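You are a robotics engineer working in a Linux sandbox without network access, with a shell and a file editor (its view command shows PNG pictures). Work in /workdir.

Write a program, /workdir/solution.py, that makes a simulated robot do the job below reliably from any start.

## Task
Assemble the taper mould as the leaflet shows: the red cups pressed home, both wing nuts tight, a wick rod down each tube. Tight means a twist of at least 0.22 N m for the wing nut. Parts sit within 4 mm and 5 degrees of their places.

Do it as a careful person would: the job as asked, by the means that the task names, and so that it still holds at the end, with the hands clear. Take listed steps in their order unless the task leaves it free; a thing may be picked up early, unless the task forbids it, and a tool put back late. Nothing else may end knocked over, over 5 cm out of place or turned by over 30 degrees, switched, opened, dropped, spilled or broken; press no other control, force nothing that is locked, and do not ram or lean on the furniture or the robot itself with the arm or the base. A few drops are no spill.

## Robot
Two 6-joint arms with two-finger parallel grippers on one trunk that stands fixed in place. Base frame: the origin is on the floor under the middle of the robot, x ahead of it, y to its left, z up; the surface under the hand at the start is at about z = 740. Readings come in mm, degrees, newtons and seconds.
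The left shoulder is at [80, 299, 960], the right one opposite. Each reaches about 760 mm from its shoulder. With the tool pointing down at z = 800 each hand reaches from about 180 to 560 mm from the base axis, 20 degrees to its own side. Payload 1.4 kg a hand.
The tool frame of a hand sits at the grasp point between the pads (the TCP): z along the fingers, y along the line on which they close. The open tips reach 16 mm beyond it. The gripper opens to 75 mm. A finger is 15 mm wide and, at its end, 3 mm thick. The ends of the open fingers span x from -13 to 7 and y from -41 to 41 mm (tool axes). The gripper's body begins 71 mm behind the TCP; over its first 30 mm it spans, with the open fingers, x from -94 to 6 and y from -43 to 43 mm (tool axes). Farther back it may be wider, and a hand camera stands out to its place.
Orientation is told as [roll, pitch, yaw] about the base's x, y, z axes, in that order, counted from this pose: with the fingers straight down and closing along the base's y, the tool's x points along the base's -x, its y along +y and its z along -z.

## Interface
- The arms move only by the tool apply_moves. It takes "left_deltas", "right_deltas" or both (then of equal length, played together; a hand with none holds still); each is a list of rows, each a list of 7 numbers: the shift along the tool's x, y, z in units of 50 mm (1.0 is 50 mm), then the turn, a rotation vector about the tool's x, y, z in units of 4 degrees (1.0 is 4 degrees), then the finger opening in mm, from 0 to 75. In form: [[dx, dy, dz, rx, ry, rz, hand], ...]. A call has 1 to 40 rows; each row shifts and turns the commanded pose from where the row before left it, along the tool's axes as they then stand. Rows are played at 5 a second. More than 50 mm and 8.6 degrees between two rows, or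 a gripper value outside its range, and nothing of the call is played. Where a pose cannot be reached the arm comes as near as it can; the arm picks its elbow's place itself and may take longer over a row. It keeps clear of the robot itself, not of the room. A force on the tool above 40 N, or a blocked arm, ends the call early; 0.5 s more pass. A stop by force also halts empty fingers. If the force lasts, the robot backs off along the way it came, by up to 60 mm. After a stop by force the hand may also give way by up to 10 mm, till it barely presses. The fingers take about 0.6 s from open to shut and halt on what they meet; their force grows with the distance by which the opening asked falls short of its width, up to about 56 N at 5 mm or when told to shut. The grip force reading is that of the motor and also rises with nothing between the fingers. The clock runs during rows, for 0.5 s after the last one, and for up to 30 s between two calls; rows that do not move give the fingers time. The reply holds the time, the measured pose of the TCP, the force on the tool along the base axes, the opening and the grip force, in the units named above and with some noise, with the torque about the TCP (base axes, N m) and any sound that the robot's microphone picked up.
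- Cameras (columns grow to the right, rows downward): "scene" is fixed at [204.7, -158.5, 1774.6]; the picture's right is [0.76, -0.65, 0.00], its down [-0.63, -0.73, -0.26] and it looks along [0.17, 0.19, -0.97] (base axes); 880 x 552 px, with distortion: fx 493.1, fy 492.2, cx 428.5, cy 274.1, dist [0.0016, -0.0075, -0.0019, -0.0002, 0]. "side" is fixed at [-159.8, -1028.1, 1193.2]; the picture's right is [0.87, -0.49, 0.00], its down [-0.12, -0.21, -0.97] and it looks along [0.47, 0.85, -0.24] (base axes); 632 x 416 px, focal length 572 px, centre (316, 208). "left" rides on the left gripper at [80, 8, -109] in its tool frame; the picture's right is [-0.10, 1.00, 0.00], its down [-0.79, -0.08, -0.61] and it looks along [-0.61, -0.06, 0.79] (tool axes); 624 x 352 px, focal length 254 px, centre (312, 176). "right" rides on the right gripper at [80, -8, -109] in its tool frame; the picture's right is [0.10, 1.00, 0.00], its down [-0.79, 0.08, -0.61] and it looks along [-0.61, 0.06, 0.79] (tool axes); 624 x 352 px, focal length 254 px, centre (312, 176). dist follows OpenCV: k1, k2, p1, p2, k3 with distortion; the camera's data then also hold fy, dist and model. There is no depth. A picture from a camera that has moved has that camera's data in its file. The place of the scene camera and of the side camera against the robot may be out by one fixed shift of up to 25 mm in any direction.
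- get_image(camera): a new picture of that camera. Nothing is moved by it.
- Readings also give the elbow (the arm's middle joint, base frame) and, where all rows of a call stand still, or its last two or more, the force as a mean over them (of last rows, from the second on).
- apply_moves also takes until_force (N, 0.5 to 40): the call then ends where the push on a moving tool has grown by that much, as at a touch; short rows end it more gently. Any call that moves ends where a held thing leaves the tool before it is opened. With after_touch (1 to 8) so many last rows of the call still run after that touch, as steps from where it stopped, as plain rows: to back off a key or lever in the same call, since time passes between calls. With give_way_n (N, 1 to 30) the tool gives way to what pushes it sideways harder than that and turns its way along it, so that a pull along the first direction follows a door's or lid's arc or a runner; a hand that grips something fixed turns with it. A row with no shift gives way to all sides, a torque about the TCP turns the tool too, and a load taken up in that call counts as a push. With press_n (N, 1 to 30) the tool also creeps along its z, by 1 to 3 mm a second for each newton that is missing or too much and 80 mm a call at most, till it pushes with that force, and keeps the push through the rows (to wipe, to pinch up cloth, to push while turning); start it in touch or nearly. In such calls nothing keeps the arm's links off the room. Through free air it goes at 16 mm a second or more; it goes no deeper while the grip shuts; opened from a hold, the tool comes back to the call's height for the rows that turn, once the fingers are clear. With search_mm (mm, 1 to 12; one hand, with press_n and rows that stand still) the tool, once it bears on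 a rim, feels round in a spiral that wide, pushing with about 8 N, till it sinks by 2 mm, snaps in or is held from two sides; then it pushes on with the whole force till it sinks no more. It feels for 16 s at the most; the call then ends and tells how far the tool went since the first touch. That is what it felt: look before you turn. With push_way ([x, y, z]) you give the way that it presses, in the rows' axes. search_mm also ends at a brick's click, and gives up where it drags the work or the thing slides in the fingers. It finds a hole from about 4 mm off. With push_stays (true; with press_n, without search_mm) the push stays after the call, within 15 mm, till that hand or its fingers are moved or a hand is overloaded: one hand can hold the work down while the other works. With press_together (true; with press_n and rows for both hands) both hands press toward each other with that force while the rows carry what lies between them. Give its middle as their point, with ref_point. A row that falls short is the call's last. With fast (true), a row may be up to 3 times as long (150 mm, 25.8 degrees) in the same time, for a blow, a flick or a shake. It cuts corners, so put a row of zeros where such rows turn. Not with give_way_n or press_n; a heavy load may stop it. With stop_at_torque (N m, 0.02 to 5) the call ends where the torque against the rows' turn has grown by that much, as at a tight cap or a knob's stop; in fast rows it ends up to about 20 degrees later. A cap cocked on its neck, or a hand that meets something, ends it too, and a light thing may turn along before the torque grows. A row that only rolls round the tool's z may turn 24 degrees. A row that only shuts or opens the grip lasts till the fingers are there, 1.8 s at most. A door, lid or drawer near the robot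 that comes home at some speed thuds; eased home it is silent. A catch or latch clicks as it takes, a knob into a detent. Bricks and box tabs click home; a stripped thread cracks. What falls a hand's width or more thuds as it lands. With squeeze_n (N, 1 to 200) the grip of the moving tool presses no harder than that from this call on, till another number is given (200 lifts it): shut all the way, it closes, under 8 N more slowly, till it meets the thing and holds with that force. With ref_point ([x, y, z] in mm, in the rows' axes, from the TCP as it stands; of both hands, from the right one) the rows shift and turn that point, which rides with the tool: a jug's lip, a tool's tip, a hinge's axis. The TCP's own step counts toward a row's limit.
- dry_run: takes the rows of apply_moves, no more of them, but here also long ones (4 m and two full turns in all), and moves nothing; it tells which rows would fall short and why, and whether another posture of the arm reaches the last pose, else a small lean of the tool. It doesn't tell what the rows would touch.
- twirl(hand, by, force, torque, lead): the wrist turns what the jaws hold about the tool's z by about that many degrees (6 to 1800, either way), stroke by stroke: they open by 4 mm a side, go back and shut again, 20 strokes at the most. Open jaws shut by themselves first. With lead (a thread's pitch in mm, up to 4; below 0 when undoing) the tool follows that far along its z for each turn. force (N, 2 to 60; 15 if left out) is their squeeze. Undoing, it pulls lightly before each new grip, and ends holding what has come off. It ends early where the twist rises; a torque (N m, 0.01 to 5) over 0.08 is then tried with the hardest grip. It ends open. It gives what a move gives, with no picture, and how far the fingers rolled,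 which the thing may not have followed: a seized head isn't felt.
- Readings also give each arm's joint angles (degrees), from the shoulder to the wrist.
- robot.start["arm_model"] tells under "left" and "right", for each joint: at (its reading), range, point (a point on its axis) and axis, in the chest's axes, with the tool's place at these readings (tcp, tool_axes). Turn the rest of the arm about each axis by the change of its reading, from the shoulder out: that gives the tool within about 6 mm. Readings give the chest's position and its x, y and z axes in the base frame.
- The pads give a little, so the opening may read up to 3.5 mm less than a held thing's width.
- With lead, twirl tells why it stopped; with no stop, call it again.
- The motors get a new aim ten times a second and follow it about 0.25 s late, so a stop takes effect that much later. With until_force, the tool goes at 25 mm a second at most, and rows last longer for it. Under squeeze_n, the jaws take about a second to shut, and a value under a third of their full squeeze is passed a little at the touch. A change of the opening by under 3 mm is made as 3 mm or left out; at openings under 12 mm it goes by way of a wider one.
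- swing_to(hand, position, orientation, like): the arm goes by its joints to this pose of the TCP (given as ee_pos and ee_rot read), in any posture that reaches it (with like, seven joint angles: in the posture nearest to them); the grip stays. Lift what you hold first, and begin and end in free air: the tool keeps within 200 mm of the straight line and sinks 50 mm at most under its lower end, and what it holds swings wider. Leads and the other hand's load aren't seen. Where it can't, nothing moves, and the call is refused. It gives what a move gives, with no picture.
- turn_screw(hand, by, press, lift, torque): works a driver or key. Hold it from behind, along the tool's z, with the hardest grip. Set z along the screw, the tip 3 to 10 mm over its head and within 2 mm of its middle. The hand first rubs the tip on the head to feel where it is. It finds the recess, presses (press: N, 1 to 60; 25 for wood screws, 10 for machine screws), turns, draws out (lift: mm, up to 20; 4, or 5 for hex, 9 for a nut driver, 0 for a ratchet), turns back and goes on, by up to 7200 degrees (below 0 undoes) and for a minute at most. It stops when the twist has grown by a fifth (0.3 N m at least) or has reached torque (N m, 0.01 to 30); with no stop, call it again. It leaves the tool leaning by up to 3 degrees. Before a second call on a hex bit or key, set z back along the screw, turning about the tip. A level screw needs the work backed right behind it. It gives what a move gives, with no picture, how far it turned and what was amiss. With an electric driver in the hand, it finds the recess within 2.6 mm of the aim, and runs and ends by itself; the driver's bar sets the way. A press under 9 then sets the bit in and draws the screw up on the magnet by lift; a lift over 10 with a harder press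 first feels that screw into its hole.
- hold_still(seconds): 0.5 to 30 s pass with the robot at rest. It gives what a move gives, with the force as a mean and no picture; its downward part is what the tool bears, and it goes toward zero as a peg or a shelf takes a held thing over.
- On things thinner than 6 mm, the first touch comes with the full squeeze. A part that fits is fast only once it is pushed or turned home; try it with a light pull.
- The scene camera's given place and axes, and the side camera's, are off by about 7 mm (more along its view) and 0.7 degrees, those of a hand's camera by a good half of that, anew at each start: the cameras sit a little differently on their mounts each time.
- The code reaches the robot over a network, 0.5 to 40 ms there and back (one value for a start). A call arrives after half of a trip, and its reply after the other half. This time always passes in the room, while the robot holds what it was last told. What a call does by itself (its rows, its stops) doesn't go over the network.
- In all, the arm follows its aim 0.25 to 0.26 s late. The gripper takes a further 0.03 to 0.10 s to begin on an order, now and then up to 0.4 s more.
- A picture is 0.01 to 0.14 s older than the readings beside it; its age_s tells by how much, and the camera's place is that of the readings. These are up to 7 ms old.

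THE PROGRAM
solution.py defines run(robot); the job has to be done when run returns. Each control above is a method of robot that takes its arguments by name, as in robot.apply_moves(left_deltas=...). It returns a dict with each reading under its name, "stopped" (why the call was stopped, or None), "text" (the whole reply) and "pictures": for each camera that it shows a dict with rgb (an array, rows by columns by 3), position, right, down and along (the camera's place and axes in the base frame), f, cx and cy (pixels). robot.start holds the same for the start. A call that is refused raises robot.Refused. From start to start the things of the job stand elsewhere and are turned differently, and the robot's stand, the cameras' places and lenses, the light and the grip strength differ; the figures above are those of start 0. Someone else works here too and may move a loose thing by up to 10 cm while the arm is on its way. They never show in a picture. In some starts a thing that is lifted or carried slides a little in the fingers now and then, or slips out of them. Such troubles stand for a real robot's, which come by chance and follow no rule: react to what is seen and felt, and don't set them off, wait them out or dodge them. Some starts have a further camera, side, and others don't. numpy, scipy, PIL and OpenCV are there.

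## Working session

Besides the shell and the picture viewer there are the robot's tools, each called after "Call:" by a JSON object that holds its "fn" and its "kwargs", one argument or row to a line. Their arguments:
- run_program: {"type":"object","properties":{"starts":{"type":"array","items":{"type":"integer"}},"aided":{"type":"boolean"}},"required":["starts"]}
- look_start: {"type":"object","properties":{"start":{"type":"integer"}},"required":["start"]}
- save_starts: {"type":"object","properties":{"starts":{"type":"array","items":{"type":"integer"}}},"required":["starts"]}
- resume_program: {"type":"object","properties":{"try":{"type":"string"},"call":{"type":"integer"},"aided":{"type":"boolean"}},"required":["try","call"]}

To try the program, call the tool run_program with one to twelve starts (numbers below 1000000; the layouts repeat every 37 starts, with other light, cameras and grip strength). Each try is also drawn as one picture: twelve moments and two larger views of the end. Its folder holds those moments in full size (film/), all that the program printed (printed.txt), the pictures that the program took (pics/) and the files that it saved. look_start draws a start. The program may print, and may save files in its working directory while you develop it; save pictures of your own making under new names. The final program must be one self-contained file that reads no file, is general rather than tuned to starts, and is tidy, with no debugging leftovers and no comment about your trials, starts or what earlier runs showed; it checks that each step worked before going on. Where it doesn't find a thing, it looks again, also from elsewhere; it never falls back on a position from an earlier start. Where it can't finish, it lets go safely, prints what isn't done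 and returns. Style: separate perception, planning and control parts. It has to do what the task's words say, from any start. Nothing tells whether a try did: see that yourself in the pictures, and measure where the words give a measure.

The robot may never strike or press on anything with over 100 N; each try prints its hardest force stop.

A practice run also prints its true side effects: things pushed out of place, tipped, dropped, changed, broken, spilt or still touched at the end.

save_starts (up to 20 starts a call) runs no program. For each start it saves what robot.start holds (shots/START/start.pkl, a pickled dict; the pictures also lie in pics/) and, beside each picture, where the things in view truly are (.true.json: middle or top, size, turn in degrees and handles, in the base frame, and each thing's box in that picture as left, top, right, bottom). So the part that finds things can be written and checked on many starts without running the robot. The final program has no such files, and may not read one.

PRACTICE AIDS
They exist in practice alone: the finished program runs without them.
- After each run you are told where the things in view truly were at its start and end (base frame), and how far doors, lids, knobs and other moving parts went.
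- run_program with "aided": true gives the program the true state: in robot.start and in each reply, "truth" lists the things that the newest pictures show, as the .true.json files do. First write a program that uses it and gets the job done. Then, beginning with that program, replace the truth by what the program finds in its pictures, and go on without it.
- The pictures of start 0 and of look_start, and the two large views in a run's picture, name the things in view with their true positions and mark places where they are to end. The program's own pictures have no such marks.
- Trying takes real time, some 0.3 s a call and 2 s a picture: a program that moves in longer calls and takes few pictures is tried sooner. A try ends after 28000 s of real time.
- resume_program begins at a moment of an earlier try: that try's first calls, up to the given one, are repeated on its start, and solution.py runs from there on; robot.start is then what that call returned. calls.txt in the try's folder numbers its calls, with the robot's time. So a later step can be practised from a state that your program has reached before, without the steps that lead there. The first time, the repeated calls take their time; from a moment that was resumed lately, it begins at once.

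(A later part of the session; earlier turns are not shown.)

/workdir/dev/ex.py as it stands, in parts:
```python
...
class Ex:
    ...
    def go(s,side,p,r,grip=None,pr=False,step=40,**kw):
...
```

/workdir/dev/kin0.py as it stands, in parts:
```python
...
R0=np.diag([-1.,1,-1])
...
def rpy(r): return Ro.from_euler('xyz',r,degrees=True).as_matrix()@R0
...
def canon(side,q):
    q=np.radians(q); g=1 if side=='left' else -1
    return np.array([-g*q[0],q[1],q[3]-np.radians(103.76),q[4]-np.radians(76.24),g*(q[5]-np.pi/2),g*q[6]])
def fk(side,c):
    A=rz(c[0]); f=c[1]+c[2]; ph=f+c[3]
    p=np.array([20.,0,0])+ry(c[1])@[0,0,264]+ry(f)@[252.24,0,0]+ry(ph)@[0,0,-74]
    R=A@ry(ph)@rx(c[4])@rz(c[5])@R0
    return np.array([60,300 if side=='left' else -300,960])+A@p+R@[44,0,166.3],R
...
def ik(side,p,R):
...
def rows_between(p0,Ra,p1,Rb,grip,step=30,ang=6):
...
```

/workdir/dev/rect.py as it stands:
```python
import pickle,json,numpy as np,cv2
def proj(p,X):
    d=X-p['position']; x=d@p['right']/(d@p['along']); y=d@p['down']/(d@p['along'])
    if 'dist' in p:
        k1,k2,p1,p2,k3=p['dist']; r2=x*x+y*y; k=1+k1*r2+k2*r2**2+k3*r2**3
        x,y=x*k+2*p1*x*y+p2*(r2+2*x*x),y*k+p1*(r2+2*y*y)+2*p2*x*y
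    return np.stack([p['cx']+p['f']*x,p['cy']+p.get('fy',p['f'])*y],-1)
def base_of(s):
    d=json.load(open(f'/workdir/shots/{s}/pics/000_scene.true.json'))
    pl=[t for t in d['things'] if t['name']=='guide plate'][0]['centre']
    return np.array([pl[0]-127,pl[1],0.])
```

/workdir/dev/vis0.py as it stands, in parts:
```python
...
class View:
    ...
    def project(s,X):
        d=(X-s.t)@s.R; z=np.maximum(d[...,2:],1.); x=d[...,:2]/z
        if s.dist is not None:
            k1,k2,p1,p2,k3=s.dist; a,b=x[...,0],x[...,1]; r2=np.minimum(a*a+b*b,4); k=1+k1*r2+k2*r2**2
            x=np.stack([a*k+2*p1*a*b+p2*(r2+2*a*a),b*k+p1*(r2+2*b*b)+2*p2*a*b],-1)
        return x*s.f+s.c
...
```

Call:
{"fn": "run_program", "kwargs": {
  "starts": [0]
}}

```text
start 0: the program ran to its end; ended at 85 s after 70 calls; force stops 0; side effects: none; picture: runs/005_start0/film.png
truly, at the start (base frame, mm): mould tube middle [367.0, 179.0, 794.0], turned 23.0 degrees; wick rod middle [364.0, -290.0, 810.0], turned -90.0 degrees; mould tube middle [372.0, 121.0, 794.0], turned 68.0 degrees; wick rod middle [434.0, -291.0, 810.0], turned -90.0 degrees; mould tube middle [458.0, 365.0, 794.0], turned 141.0 degrees; wick rod middle [504.0, -290.0, 810.0], turned -90.0 degrees; mould tube middle [506.0, 271.0, 794.0], turned 41.0 degrees; wick rod middle [576.0, -290.0, 810.0], turned -90.0 degrees; guide plate middle [587.0, 30.0, 771.0], turned -90.0 degrees; tip cup middle [461.0, 443.0, 756.0], turned -175.0 degrees; tip cup middle [371.0, 288.0, 768.0], turned -156.0 degrees; tip cup middle [323.0, 5.0, 768.0], turned -21.0 degrees; tip cup middle [658.0, 273.0, 756.0], turned 88.0 degrees; wing nut middle [371.0, -221.0, 760.0], turned -45.0 degrees; wing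 nut middle [563.0, -155.0, 760.0], turned -54.0 degrees; mould base middle [460.0, 30.0, 812.0], turned -90.0 degrees
truly, at the end (base frame, mm): mould tube middle [367.0, 179.0, 794.0], turned 23.0 degrees; wick rod middle [365.0, -289.0, 810.0], turned -90.0 degrees; mould tube middle [372.0, 121.0, 794.0], turned 68.0 degrees; wick rod middle [434.0, -290.0, 810.0], turned -90.0 degrees; mould tube middle [458.0, 365.0, 794.0], turned 141.0 degrees; wick rod middle [504.0, -290.0, 810.0], turned -90.0 degrees; mould tube middle [506.0, 271.0, 794.0], turned 41.0 degrees; wick rod middle [576.0, -290.0, 810.0], turned -90.0 degrees; guide plate middle [587.0, 30.0, 771.0], turned -90.0 degrees; tip cup middle [461.0, 443.0, 756.0], turned -175.0 degrees; tip cup middle [371.0, 288.0, 768.0], turned -156.0 degrees; tip cup middle [323.0, 5.0, 768.0], turned -21.0 degrees; tip cup middle [658.0, 273.0, 756.0], turned 88.0 degrees; wing nut middle [371.0, -221.0, 760.0], turned -45.0 degrees; wing nut middle [564.0, -155.0, 760.0], turned -54.0 degrees; mould base middle [460.0, 30.0, 812.0], turned -90.0 degrees
about the tool's z of: [100.0, -140.0]", "stopped in row 4 (right hand): the force on the tool changed by as much as was asked; the commanded pose now lies on the row's line, as far along as the tool got"]
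[401.6, -149.9, 783.6] [0.5, 0.0, 0.1] [-0.09, 0.04, -0.01]
[396.3, -152.1, 794.9] [0.0, 1.1, 0.1] [0.31, -0.19, -0.76]
[395.9, -152.0, 814.5] [0.0, 1.2, 0.1] [-0.2, 0.17, -0.55]
[403.3, -149.0, 787.7] [0.7, -0.6, 0.1] [0.06, -0.03, 0.76]
None ['t: 62.5', 'right_ee_pos: [405.7, -148.8, 767.6]', 'right_ee_rot: [0.6, -0.9, 0.0]', 'right_wrist_force: [-1.7, -1.5, 18.0]', 'right_mean force: [-1.4, -1.78, 10.83]', 'right_moment: [-0.01, 0.07, -0.03]', 'right_gripper_width: 0.0', 'right_finger_force: 42.7', 'right_joint angles: [21.1, 44.2, 0.0, 93.4, 41.3, 89.7, 21.1]', 'right_elbow: [250.9, -227.2, 1149.1]', "right joints allow a turn about the tool's z of: [100.0, -140.0]"]
[405.7, -148.8, 767.6] [0.6, -0.9, 0.0] [-2.04, -1.64, 18.27]
[405.9, -148.7, 768.6] [0.6, -0.8, 0.0] [-0.72, -0.57, 9.26]
[405.4, -149.2, 769.5] [0.6, -0.8, 0.0] [1.11, 0.1, 1.14]
[398.0, -152.3, 842.3] [-0.1, 1.1, 0.0] [-0.59, -0.39, -0.39]
None ['t: 70.4', 'right_ee_pos: [399.5, -151.7, 944.2]', 'right_ee_rot: [0.1, 0.6, 0.0]', 'right_wrist_force: [-0.7, 0.4, -0.8]', 'right_moment: [-0.02, -0.02, 0.0]', 'right_gripper_width: 0.0', 'right_finger_force: 43.1', 'right_joint angles: [21.0, 32.4, 0.0, 71.1, 77.1, 89.7, 21.0]', 'right_elbow: [210.8, -241.8, 1182.9]']
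right [ 400. -150.  950.] [0. 0. 0.] -> [399.6, -151.2, 945.6] [0.1, 0.6, 0.1] [0.6, -0.2, -0.7] [0.01, -0.02, -0.04] 75.0 None
right hand would fall short: row 1 (row 1: joint 4 at its end (1 is at the shoulder); short by 446.0 mm and 0.0 degrees; no clear posture reaches the last pose from here)
left [ 330.  170. 1060.] [-20.   0. -75.] -> [294.8, 244.9, 1014.4] [-6.3, 3.1, -27.6] [-0.7, -0.1, 0.0] [-0.02, -0.02, 0.05] 75.0 None
True 217.57440042175705
right [400.   0. 930.] [  0. -70.   0.] -> [403.0, 0.8, 935.2] [2.1, -69.9, -1.7] [0.2, 0.2, 0.0] [0.03, 0.03, 0.03] 75.0 None
True 227.21678804542773
right [400.   0. 930.] [  0. -60.  60.] -> [398.4, 0.6, 933.1] [-0.2, -60.7, 59.9] [-1.1, -0.2, -0.7] [0.0, -0.02, -0.04] 75.0 None
True 211.2287816682063
right [350.   0. 950.] [70.  0.  0.] -> [351.2, 1.9, 953.7] [69.6, -0.8, 0.0] [0.4, -0.1, 0.2] [-0.02, 0.01, -0.03] 75.0 None
True 231.64626320484626
right [350.   0. 950.] [  0. -70.  90.] -> [351.9, -0.3, 949.2] [2.3, -70.0, 87.9] [0.6, 0.3, -1.0] [0.01, 0.04, 0.0] 75.0 None
```

```bash
cd /workdir; cat $(ls -d runs/*|tail -1)/printed.txt | head -c 5000
```

```text
all-joint staircase
0.5 [ 0.02 -0.38 -0.82  0.1   0.28  0.48] [-1.23, -0.9, -0.22] [0.0, 0.0, -0.02]
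1 [ 0.44  0.13 -0.23  0.25  0.72  0.96] [-1.7, -1.02, -0.47] [0.02, -0.06, 0.0]
1.5 [1.16 1.24 1.19 1.13 0.9  1.24] [-1.55, -0.53, -0.45] [0.01, -0.02, -0.03]
2 [1.47 1.77 1.68 1.55 1.44 1.83] [-1.26, -0.37, -0.07] [0.02, -0.01, -0.02]
2.2 [1.74 1.88 1.8  1.65 1.88 2.06] [-0.65, -0.5, -0.42] [0.0, -0.01, 0.03]
2.4 [1.84 2.35 2.37 2.24 2.01 2.27] [-1.96, -0.89, -0.28] [0.0, -0.01, 0.0]
2.5 [2.01 2.48 2.5  2.34 2.04 2.3 ] [-1.02, -0.79, -0.34] [-0.03, 0.0, -0.03]
2.6 [2.1  2.41 2.41 2.22 2.01 2.3 ] [-0.81, -0.53, -0.58] [-0.01, -0.02, 0.02]
2.7 [2.42 2.43 2.47 2.27 2.   2.49] [-0.51, -0.17, -0.2] [0.01, -0.01, -0.03]
2.5 [2.36 2.44 2.48 2.27 2.   2.45] [-0.74, -0.4, 0.28] [-0.01, 0.0, -0.01]
2.2 [2.24 2.4  2.49 2.21 1.98 2.27] [0.59, 0.01, 0.11] [-0.05, 0.01, -0.01]
1.9 [2.1  2.37 2.42 2.2  1.89 2.21] [-0.18, -0.01, -0.14] [0.0, 0.03, -0.03]
1.6 [2.04 2.36 2.4  2.11 1.78 1.87] [0.63, 0.08, -0.15] [0.01, -0.01, 0.03]
1.3 [1.71 2.26 1.74 1.57 1.38 1.6 ] [1.11, 0.42, 0.08] [0.01, 0.0, 0.0]
1.0 [1.38 2.32 1.8  1.53 1.16 1.33] [1.61, 0.61, 0.25] [0.0, 0.04, 0.03]
0.8 [1.09 1.74 1.11 0.88 1.21 1.11] [1.25, 0.74, 0.23] [-0.01, 0.02, 0.01]
0.6 [0.78 1.61 1.1  0.87 0.96 1.02] [1.55, 0.61, 0.2] [-0.02, 0.04, 0.01]
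0.4 [0.57 1.27 0.58 0.43 0.78 0.83] [1.6, 0.72, 0.07] [0.0, 0.03, 0.01]
0.3 [0.48 1.11 0.52 0.52 0.78 0.82] [0.98, 0.66, 0.21] [-0.01, 0.03, -0.01]
0.2 [0.39 0.76 0.12 0.18 0.69 0.51] [1.82, 0.47, 0.09] [0.0, 0.05, 0.01]
0.1 [0.24 0.74 0.09 0.18 0.69 0.46] [1.39, 0.81, 0.21] [0.01, -0.01, -0.04]
0 [ 0.08  0.54 -0.21 -0.08  0.53  0.52] [1.7, 0.59, 0.29] [-0.02, 0.02, -0.01]
2 [1.59 1.19 1.65 1.85 1.26 1.72] [-1.7, -0.97, -0.18] [0.02, -0.01, 0.0]
0 [0.08 1.17 1.4  0.96 0.34 0.52] [1.24, 0.44, 0.07] [0.04, 0.03, 0.01]
2 [1.39 1.7  2.36 2.19 1.51 1.91] [-0.97, -0.7, -0.31] [0.02, 0.0, -0.01]
lag [ 0.18  0.49  0.94 -0.89 -0.55 -0.28] [-0.06, 0.07, 0.52]
push
775 [403.8, -148.7, 783.2] [0.7, -0.4, 0.0] [ 0.23  0.74  0.92 -1.03 -0.51 -0.23] [-0.96, -1.29, 4.78] [0.3, -0.44, 0.01] None
770 [403.8, -148.6, 783.0] [0.7, -0.4, 0.0] [ 0.21  1.31  1.15 -1.84 -0.51 -0.21] [-2.04, -1.54, 6.45] [0.35, -0.53, -0.01] None
765 [404.2, -149.1, 782.7] [0.8, -0.5, 0.0] [ 0.32  1.97  1.23 -2.45 -0.57 -0.32] [-2.8, -2.06, 8.4] [0.5, -0.75, 0.0] None
760 [403.8, -148.6, 782.1] [0.8, -0.5, 0.1] [ 0.23  2.57  1.32 -3.14 -0.57 -0.33] [-4.48, -3.26, 10.65] [0.72, -0.95, -0.04] None
750 [404.1, -147.7, 781.5] [1.2, -0.5, 0.4] [ 0.25  3.77  1.64 -4.52 -0.95 -0.65] [-6.13, -4.54, 14.57] [1.04, -1.36, -0.03] None
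740 [404.0, -146.9, 780.9] [1.8, -0.3, 0.5] [ 0.38  5.01  1.86 -5.95 -1.58 -0.88] [-8.33, -5.69, 18.19] [1.22, -1.66, -0.03] None
730 [404.1, -146.0, 780.1] [2.3, -0.2, 0.6] [ 0.47  6.27  1.99 -7.27 -2.09 -1.05] [-10.13, -7.28, 23.0] [1.53, -2.1, -0.05] None
720 [403.5, -145.0, 778.3] [3.0, 0.2, 0.8] [ 0.61  7.36  2.07 -8.6  -2.89 -1.38] [-12.85, -9.2, 27.86] [1.88, -2.61, -0.07] None
740 [404.1, -144.8, 780.5] [3.1, 0.0, 0.8] [ 0.62  4.86  1.91 -5.72 -2.91 -1.39] [-9.03, -5.41, 20.32] [1.26, -1.9, 0.02] None
760 [403.8, -144.9, 781.3] [3.1, 0.0, 0.8] [ 0.62  2.36  1.32 -2.63 -2.91 -1.39] [-4.05, -3.09, 11.46] [0.78, -1.02, 0.03] None
775 [404.0, -146.3, 782.5] [2.1, -0.3, 0.5] [ 0.42  0.72  0.71 -0.42 -1.86 -0.91] [-1.39, -0.98, 6.45] [0.46, -0.59, 0.01] None
790 [399.0, -150.3, 784.5] [0.4, 0.7, 0.2] [ 0.22 -0.91  0.04  0.35 -0.62 -0.42] [0.2, -0.42, -0.33] [0.02, -0.01, 0.01] None
stopped in row 4 (right hand): the force on the tool changed by as much as was asked; the commanded pose now lies on the row's line, as far along as the tool got ['t: 52.3', 'right_ee_pos: [401.5, -149.8, 783.6]', 'right_ee_rot: [0.4, 0.0, 0.1]', 'right_wrist_force: [-0.3, -0.2, -0.1]', 'right_moment: [0.02, 0.01, 0.03]', 'right_gripper_width: 0.0', 'right_finger_force: 42.6', 'right_joint angles: [21.1, 42.3, 0.0, 92.8, 44.7, 89.6, 21.0]', 'right_elbow: [245.2, -228.9, 1154.8]', "right joints allow a turn about the tool's z of: [100.0, -140.0]", "stopped in row 4 (right hand): the force on the tool changed by as much as was asked; the commanded pose now lies on the row's line, as far along as the tool got"]
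[401.6, -149.9, 783.6] [0.5, 0.0, 0.1] [-0.09, 0.04, -0.01]
[396.3, -152.1, 794.9] [0.0, 1.1, 0.1] [0.31, -0.19, -0.76]
[395.9, -152.0, 814.5] [0.0, 1.2, 0.1] [-0.2, 0.17, -0.55]
[403.3, -149.0, 787.7] [0.7, -0.6, 0.1] [0.06, -0.03, 0.76]
None ['t: 62.5', 'right_ee_pos: [405.7, -148.8, 767.6]', 'right_ee_rot: [0.6, -0.9, 0.0]', 'right_wrist_force: [-1.7, -1.5, 18.0]', 'right_mean force: [-1.4, -1.78, 10.83]', 'right_moment: [-0.01, 0.07, -0.03]', 'right_gripper_width: 0.0', 'right_finger_force: 42.7', 'right_joint angles: [21.1, 44.2, 0.0, 93.4, 41.3, 89.7, 21.1]', 'right_elbow: [250.9, -227.2, 1149.1]', "right joints allow a turn about the tool's z of: [100.0, -140.0]"]
[405.7, -148.8, 767.6] [0.6, -0.9, 0.0] [-2.04, -1.64, 18.27]
[405.9, -148.7, 7
```

```bash
cd /workdir; cat > solution.py <<'EOF'
import sys
sys.path.insert(0,'/workdir/dev')
from ex import *
np.set_printoptions(precision=2,suppress=True,linewidth=220)
def run(robot):
    e=Ex(robot); log=[]
    e.go('right',[400,-200,900],[0,0,0]); e.go('left',[470,200,920],[0,-25,0])
    c0={s:ik(s,*e.cmd[s])[0] for s in e.cmd}
    def play(ds,tag):
        kw={}
        for s in c0:
            rows=[]
            for d in ds:
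                p,R=fk(s,c0[s]+np.radians(d)); rows+=rows_between(*e.cmd[s],p,R,75,50,8); e.cmd[s]=(p,R)
            kw[s+'_deltas']=rows
        o=robot.apply_moves(**kw)
        log.append((tag,np.array(ds[-1]),{s:(np.degrees(canon(s,o[s+'_joint angles'])-c0[s]),np.degrees(ik(s,o[s+'_ee_pos'],rpy(o[s+'_ee_rot']))[0]-c0[s]),o[s+'_ee_pos']) for s in c0}))
    for j in range(5):
        for d in np.r_[np.arange(0,2.5,.15),np.arange(2.4,-1.5,-.15),0]:
            play([np.eye(6)[j]*d],('stair',j))
    rng=np.random.default_rng(0)
    for amp,name in ((1.2,'dither'),(0.7,'dither2')):
      for k in range(15):
        d=rng.uniform(-1,1,6)
        play([d+np.array([.4,1,-1,.6,.6,.6])*amp*(-1)**i*(1-i/12) for i in range(12)]+[d],(name,0))
    for n in (3,8):
      for k in range(15):
        d=rng.uniform(-.7,.7,6); a=np.array([1,1,-1,1,1,1])
        play([d-2.2*a]*2+[d-2.2*a*(1-(i+1)/n) for i in range(n)],('same',n))
    pickle.dump(log,open('log.pkl','wb'))
EOF
cat > dev/plot.py <<'EOF'
import numpy as np,cv2
def plot(series,size=(360,300),title=''):
    im=np.full((size[1],size[0],3),255,'u1'); A=np.concatenate([np.array(s) for s in series]); lo,hi=A.min(0),A.max(0)
    f=lambda p:(int(30+(p[0]-lo[0])/(hi[0]-lo[0]+1e-9)*(size[0]-40)),int(size[1]-20-(p[1]-lo[1])/(hi[1]-lo[1]+1e-9)*(size[1]-45)))
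    for s,c in zip(series,[(200,0,0),(0,0,220),(0,150,0),(150,150,150),(0,160,220),(200,0,200)]):
        for a,b in zip(s,s[1:]): cv2.line(im,f(a),f(b),c,1,cv2.LINE_AA)
        for a in s: cv2.circle(im,f(a),2,c,-1)
    cv2.putText(im,'%s x %.2f..%.2f y %.2f..%.2f'%(title,lo[0],hi[0],lo[1],hi[1]),(3,14),0,.42,(0,0,0)); return im
EOF
```

```text
(no output)
```

Call:
{"fn": "run_program", "kwargs": {
  "starts": [0]
}}

```text
start 0: the program ran to its end; ended at 322 s after 282 calls; force stops 0; side effects: none; picture: runs/006_start0/film.png
truly, at the start (base frame, mm): mould tube middle [367.0, 179.0, 794.0], turned 23.0 degrees; wick rod middle [364.0, -290.0, 810.0], turned -90.0 degrees; mould tube middle [372.0, 121.0, 794.0], turned 68.0 degrees; wick rod middle [434.0, -291.0, 810.0], turned -90.0 degrees; mould tube middle [458.0, 365.0, 794.0], turned 141.0 degrees; wick rod middle [504.0, -290.0, 810.0], turned -90.0 degrees; mould tube middle [506.0, 271.0, 794.0], turned 41.0 degrees; wick rod middle [576.0, -290.0, 810.0], turned -90.0 degrees; guide plate middle [587.0, 30.0, 771.0], turned -90.0 degrees; tip cup middle [461.0, 443.0, 756.0], turned -175.0 degrees; tip cup middle [371.0, 288.0, 768.0], turned -156.0 degrees; tip cup middle [323.0, 5.0, 768.0], turned -21.0 degrees; tip cup middle [658.0, 273.0, 756.0], turned 88.0 degrees; wing nut middle [371.0, -221.0, 760.0], turned -45.0 degrees; wing nut middle [563.0, -155.0, 760.0], turned -54.0 degrees; mould base middle [460.0, 30.0, 812.0], turned -90.0 degrees
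truly, at the end (base frame, mm): mould tube middle [367.0, 179.0, 794.0], turned 23.0 degrees; wick rod middle [364.0, -290.0, 810.0], turned -90.0 degrees; mould tube middle [372.0, 121.0, 794.0], turned 68.0 degrees; wick rod middle [434.0, -291.0, 810.0], turned -90.0 degrees; mould tube middle [458.0, 365.0, 794.0], turned 141.0 degrees; wick rod middle [504.0, -290.0, 810.0], turned -90.0 degrees; mould tube middle [506.0, 271.0, 794.0], turned 41.0 degrees; wick rod middle [576.0, -290.0, 810.0], turned -90.0 degrees; guide plate middle [587.0, 30.0, 771.0], turned -90.0 degrees; tip cup middle [461.0, 443.0, 756.0], turned -175.0 degrees; tip cup middle [371.0, 288.0, 768.0], turned -156.0 degrees; tip cup middle [323.0, 5.0, 768.0], turned -21.0 degrees; tip cup middle [658.0, 273.0, 756.0], turned 88.0 degrees; wing nut middle [371.0, -221.0, 760.0], turned -45.0 degrees; wing nut middle [563.0, -155.0, 760.0], turned -54.0 degrees; mould base middle [460.0, 30.0, 812.0], turned -90.0 degrees
```

```bash
cd /workdir/dev; python3 -c "
import pickle,glob,numpy as np,cv2
from plot import plot
np.set_printoptions(precision=2,suppress=True,linewidth=220)
L=pickle.load(open(sorted(glob.glob('../runs/*'))[-1]+'/log.pkl','rb'))
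ims=[]
for j in range(5):
    D=[l for l in L if l[0]==('stair',j)]
    ims.append(plot([[(l[1][j],l[2][s][k][j]) for l in D] for k in (1,0) for s in ('left','right')],title='J%d'%j))
cv2.imwrite('../tmp/a.png',np.hstack(ims))
for t in (('dither',0),('dither2',0),('same',3),('same',8)):
  for s in ('left','right'):
    E=np.array([l[2][s][1]-l[1] for l in L if l[0]==t]); print(t,s,E.mean(0),E.std(0))
"
```

```text
('dither', 0) left [-0.15  0.    0.28 -0.21  0.2   0.12] [0.1  0.25 0.18 0.13 0.09 0.11]
('dither', 0) right [ 0.02 -0.08  0.43 -0.37 -0.02 -0.03] [0.09 0.26 0.29 0.24 0.07 0.06]
('dither2', 0) left [-0.04  0.12  0.08 -0.2   0.1  -0.03] [0.1  0.34 0.28 0.17 0.19 0.13]
('dither2', 0) right [ 0.14 -0.13  0.58 -0.54 -0.06 -0.16] [0.14 0.37 0.27 0.15 0.12 0.09]
('same', 3) left [-0.2  -0.68  0.63 -0.54 -0.41 -0.63] [0.13 0.15 0.21 0.18 0.17 0.13]
('same', 3) right [-0.14 -1.1   1.25 -0.97 -0.53 -0.52] [0.09 0.16 0.24 0.17 0.12 0.13]
('same', 8) left [-0.25 -0.66  0.75 -0.63 -0.55 -0.53] [0.08 0.15 0.28 0.22 0.1  0.11]
('same', 8) right [ 0.06 -1.09  1.25 -1.04 -0.59 -0.73] [0.19 0.17 0.25 0.19 0.13 0.22]
```

View /workdir/tmp/a.png

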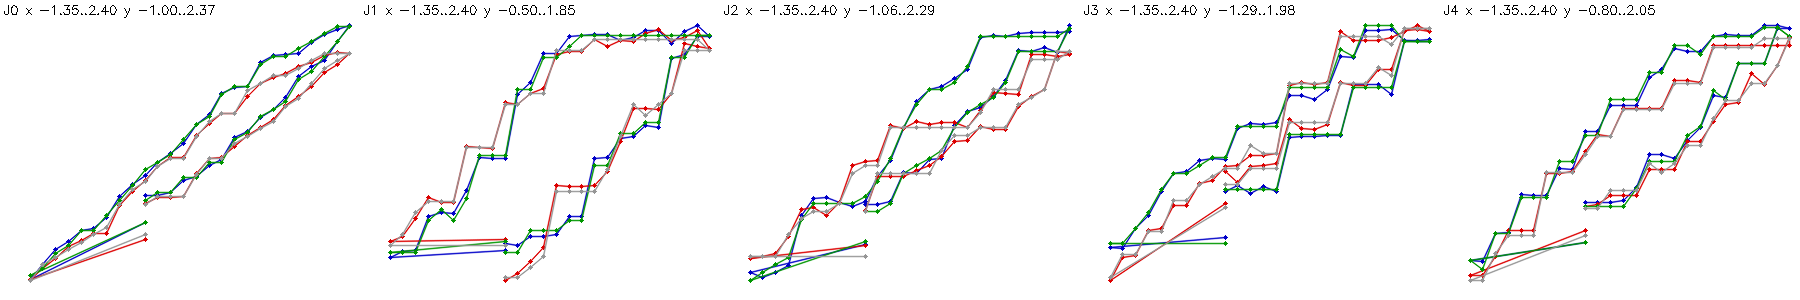

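```bash
cd /workdir/dev; python3 -c "
import pickle,glob,numpy as np,cv2
from plot import plot
from kin0 import *
np.set_printoptions(precision=2,suppress=True,linewidth=220)
L=pickle.load(open(sorted(glob.glob('../runs/*'))[-1]+'/log.pkl','rb'))
c0={'right':ik('right',[400,-200,900],R0)[0],'left':ik('left',[470,200,920],rpy([0,-25,0]))[0]}
for t in (('dither',0),('dither2',0),('same',3),('same',8)):
  for s in ('left','right'):
    E=np.array([l[2][s][2]-fk(s,c0[s]+np.radians(l[1]))[0] for l in L if l[0]==t]); print(t,s,E.mean(0),E.std(0))
D=[l for l in L if l[0]==('stair',3)][:24]
for l in D: print(l[1][3].round(2),l[2]['right'][0],l[2]['right'][2]-fk('right',c0['right']+np.radians(l[1]))[0],l[2]['left'][0],l[2]['left'][2]-fk('left',c0['left']+np.radians(l[1]))[0])
"
```

```text
('dither', 0) left [-0.62 -0.49 -1.28] [0.88 0.74 2.05]
('dither', 0) right [-0.52 -0.03 -1.38] [0.67 0.71 1.49]
('dither2', 0) left [ 0.35 -0.09 -1.05] [1.26 0.91 2.49]
('dither2', 0) right [-0.69  0.65 -1.71] [1.1  1.17 2.3 ]
('same', 3) left [-1.08 -1.95  1.85] [0.57 0.7  0.82]
('same', 3) right [-0.44 -2.19  1.1 ] [0.62 0.51 0.66]
('same', 8) left [-1.5  -2.79  1.17] [0.62 0.63 0.62]
('same', 8) right [-0.49 -0.95  0.99] [0.57 1.17 0.65]
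0.0 [-0.2  -0.08 -0.75 -0.07  0.1   0.1 ] [ 4.1 -0.3  3. ] [-0.04 -0.15 -0.56 -0.12 -0.08 -0.03] [ 3.3 -1.4  4.1]
0.15 [-0.2  -0.08 -0.35 -0.07  0.1   0.1 ] [ 2.71 -0.64  1.49] [-0.04 -0.15 -0.36 -0.12 -0.08 -0.03] [ 3.   -1.36  3.36]
0.3 [-0.2   0.02 -0.35  0.13  0.1   0.1 ] [ 2.72 -0.58  1.27] [-0.14 -0.15 -0.16 -0.12  0.02 -0.03] [ 2.4  -1.62  1.91]
0.45 [-0.2  -0.08 -0.35  0.13  0.1   0.1 ] [ 3.33 -0.32  1.26] [-0.14 -0.15  0.04 -0.12  0.02 -0.03] [ 2.   -1.67  1.26]
0.6 [-0.2  -0.08 -0.35  0.13  0.1   0.1 ] [ 3.93 -0.17  1.24] [-0.04 -0.15  0.04 -0.12  0.02 -0.03] [ 2.7  -1.13  1.31]
0.75 [-0.2  -0.08 -0.35  0.73  0.    0.1 ] [ 2.04 -0.61  1.22] [-0.04 -0.05  0.04  0.58 -0.08 -0.03] [ 0.5  -0.49  0.56]
0.9 [-0.2  -0.08 -0.35  0.73  0.    0.1 ] [ 2.95 -0.95  1.1 ] [-0.04 -0.05  0.04  0.58 -0.08 -0.03] [ 1.2  -0.65  0.71]
1.05 [-0.2  -0.08 -0.35  0.73  0.    0.1 ] [ 3.35 -0.59  0.98] [ 0.06 -0.15  0.04  0.58 -0.08 -0.03] [ 1.81 -0.41  0.96]
1.2 [-0.2  -0.08 -0.35  0.73  0.    0.1 ] [ 4.06 -0.53  1.16] [-0.04 -0.15  0.04  0.58  0.02 -0.03] [ 2.31 -0.97  1.1 ]
1.35 [-0.3  -0.08 -0.25  1.23  0.1   0.1 ] [ 2.37 -1.38  1.13] [-0.04 -0.15  0.04  0.58 -0.08 -0.03] [ 2.91 -1.13  1.24]
1.5 [-0.2  -0.08 -0.25  1.23  0.    0.1 ] [ 2.67 -0.72  0.9 ] [-0.04 -0.05  0.04  1.18 -0.08 -0.03] [ 1.31 -0.68  0.78]
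1.65 [-0.2  -0.08 -0.15  1.23  0.    0.1 ] [ 3.38 -0.76  0.77] [-0.04 -0.05  0.04  1.18 -0.08 -0.03] [ 1.92 -0.84  0.92]
1.8 [-0.3  -0.08 -0.25  1.43  0.    0.1 ] [ 3.28 -1.    0.84] [-0.04 -0.15  0.04  1.18 -0.08 -0.03] [ 2.52 -0.7   1.06]
1.95 [-0.2  -0.08 -0.15  1.33  0.    0.1 ] [ 3.79 -0.55  0.71] [-0.04 -0.15  0.04  1.18 -0.08 -0.03] [ 3.02 -0.96  1.3 ]
2.1 [-0.2   0.02 -0.25  1.93  0.    0.1 ] [ 2.29 -0.69  0.78] [ 0.06 -0.05  0.04  1.78 -0.08 -0.03] [ 1.43 -0.02  0.63]
2.25 [-0.2  -0.08 -0.15  1.93  0.    0.1 ] [ 3.   -0.83  0.74] [ 0.06 -0.15  0.04  1.78 -0.08 -0.03] [ 2.03 -0.18  0.77]
2.4 [-0.2  -0.08 -0.15  1.93  0.    0.1 ] [ 3.4  -0.17  0.51] [ 0.06 -0.15  0.04  1.78 -0.08 -0.03] [ 2.54 -0.34  1.  ]
2.4 [-0.2  -0.08 -0.15  1.93  0.    0.1 ] [ 3.4  -0.17  0.51] [ 0.06 -0.15  0.04  1.78 -0.08 -0.03] [ 2.54 -0.34  0.9 ]
2.25 [-0.1   0.02 -0.25  1.93  0.   -0.  ] [ 2.5  -0.03  0.54] [ 0.06 -0.05  0.04  1.78 -0.08 -0.03] [ 1.93 -0.18  0.77]
2.1 [-0.2  -0.08 -0.15  1.93  0.    0.1 ] [ 2.29 -0.99  0.78] [ 0.06 -0.05  0.04  1.78 -0.08 -0.03] [ 1.33 -0.12  0.63]
1.95 [-0.2  -0.08 -0.15  1.73  0.    0.1 ] [ 2.19 -0.55  0.81] [ 0.06 -0.15  0.04  1.98  0.02 -0.03] [-0.08  0.14  0.6 ]
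1.8 [-0.2  -0.08 -0.15  1.83  0.    0.1 ] [ 1.48 -1.1   0.84] [ 0.06 -0.05 -0.06  1.98 -0.08 -0.03] [-0.68  0.1   0.36]
1.65 [-0.2  -0.08 -0.15  1.83  0.    0.1 ] [ 0.88 -1.26  0.97] [ 0.06 -0.05 -0.06  1.98 -0.08 -0.03] [-1.18  0.36  0.22]
1.5 [-0.2  -0.08 -0.15  1.83  0.    0.1 ] [ 0.27 -1.32  1.1 ] [ 0.06 -0.05  0.04  1.58 -0.08 -0.03] [-0.19  0.62  0.28]
```

```bash
cd /workdir/dev; python3 -c "
from vis0 import *
R=pickle.load(open('../runs/005_start0/rec.pkl','rb'))
ims=[]
for r in R:
    if r['cam']=='scene': continue
    im=r['pic']['rgb']; v=View(r['pic']); u=v.project(np.array(r['st']['right_ee_pos'])+rpy(r['st']['right_ee_rot'])@[-20,0,-70]).astype(int)
    k=100 if r['cam']=='side' else 150
    im=np.pad(im,((400,400),(400,400),(0,0)))[400+u[1]-k:400+u[1]+k,400+u[0]-k:400+u[0]+k]
    ims.append(cv2.resize(((im/255)**.6*255).astype('u1'),(480,480),interpolation=cv2.INTER_CUBIC))
cv2.imwrite('../tmp/a.png',np.vstack([np.hstack(ims[::2]),np.hstack(ims[1::2])])[...,::-1])
"
```

```text
(no output)
```

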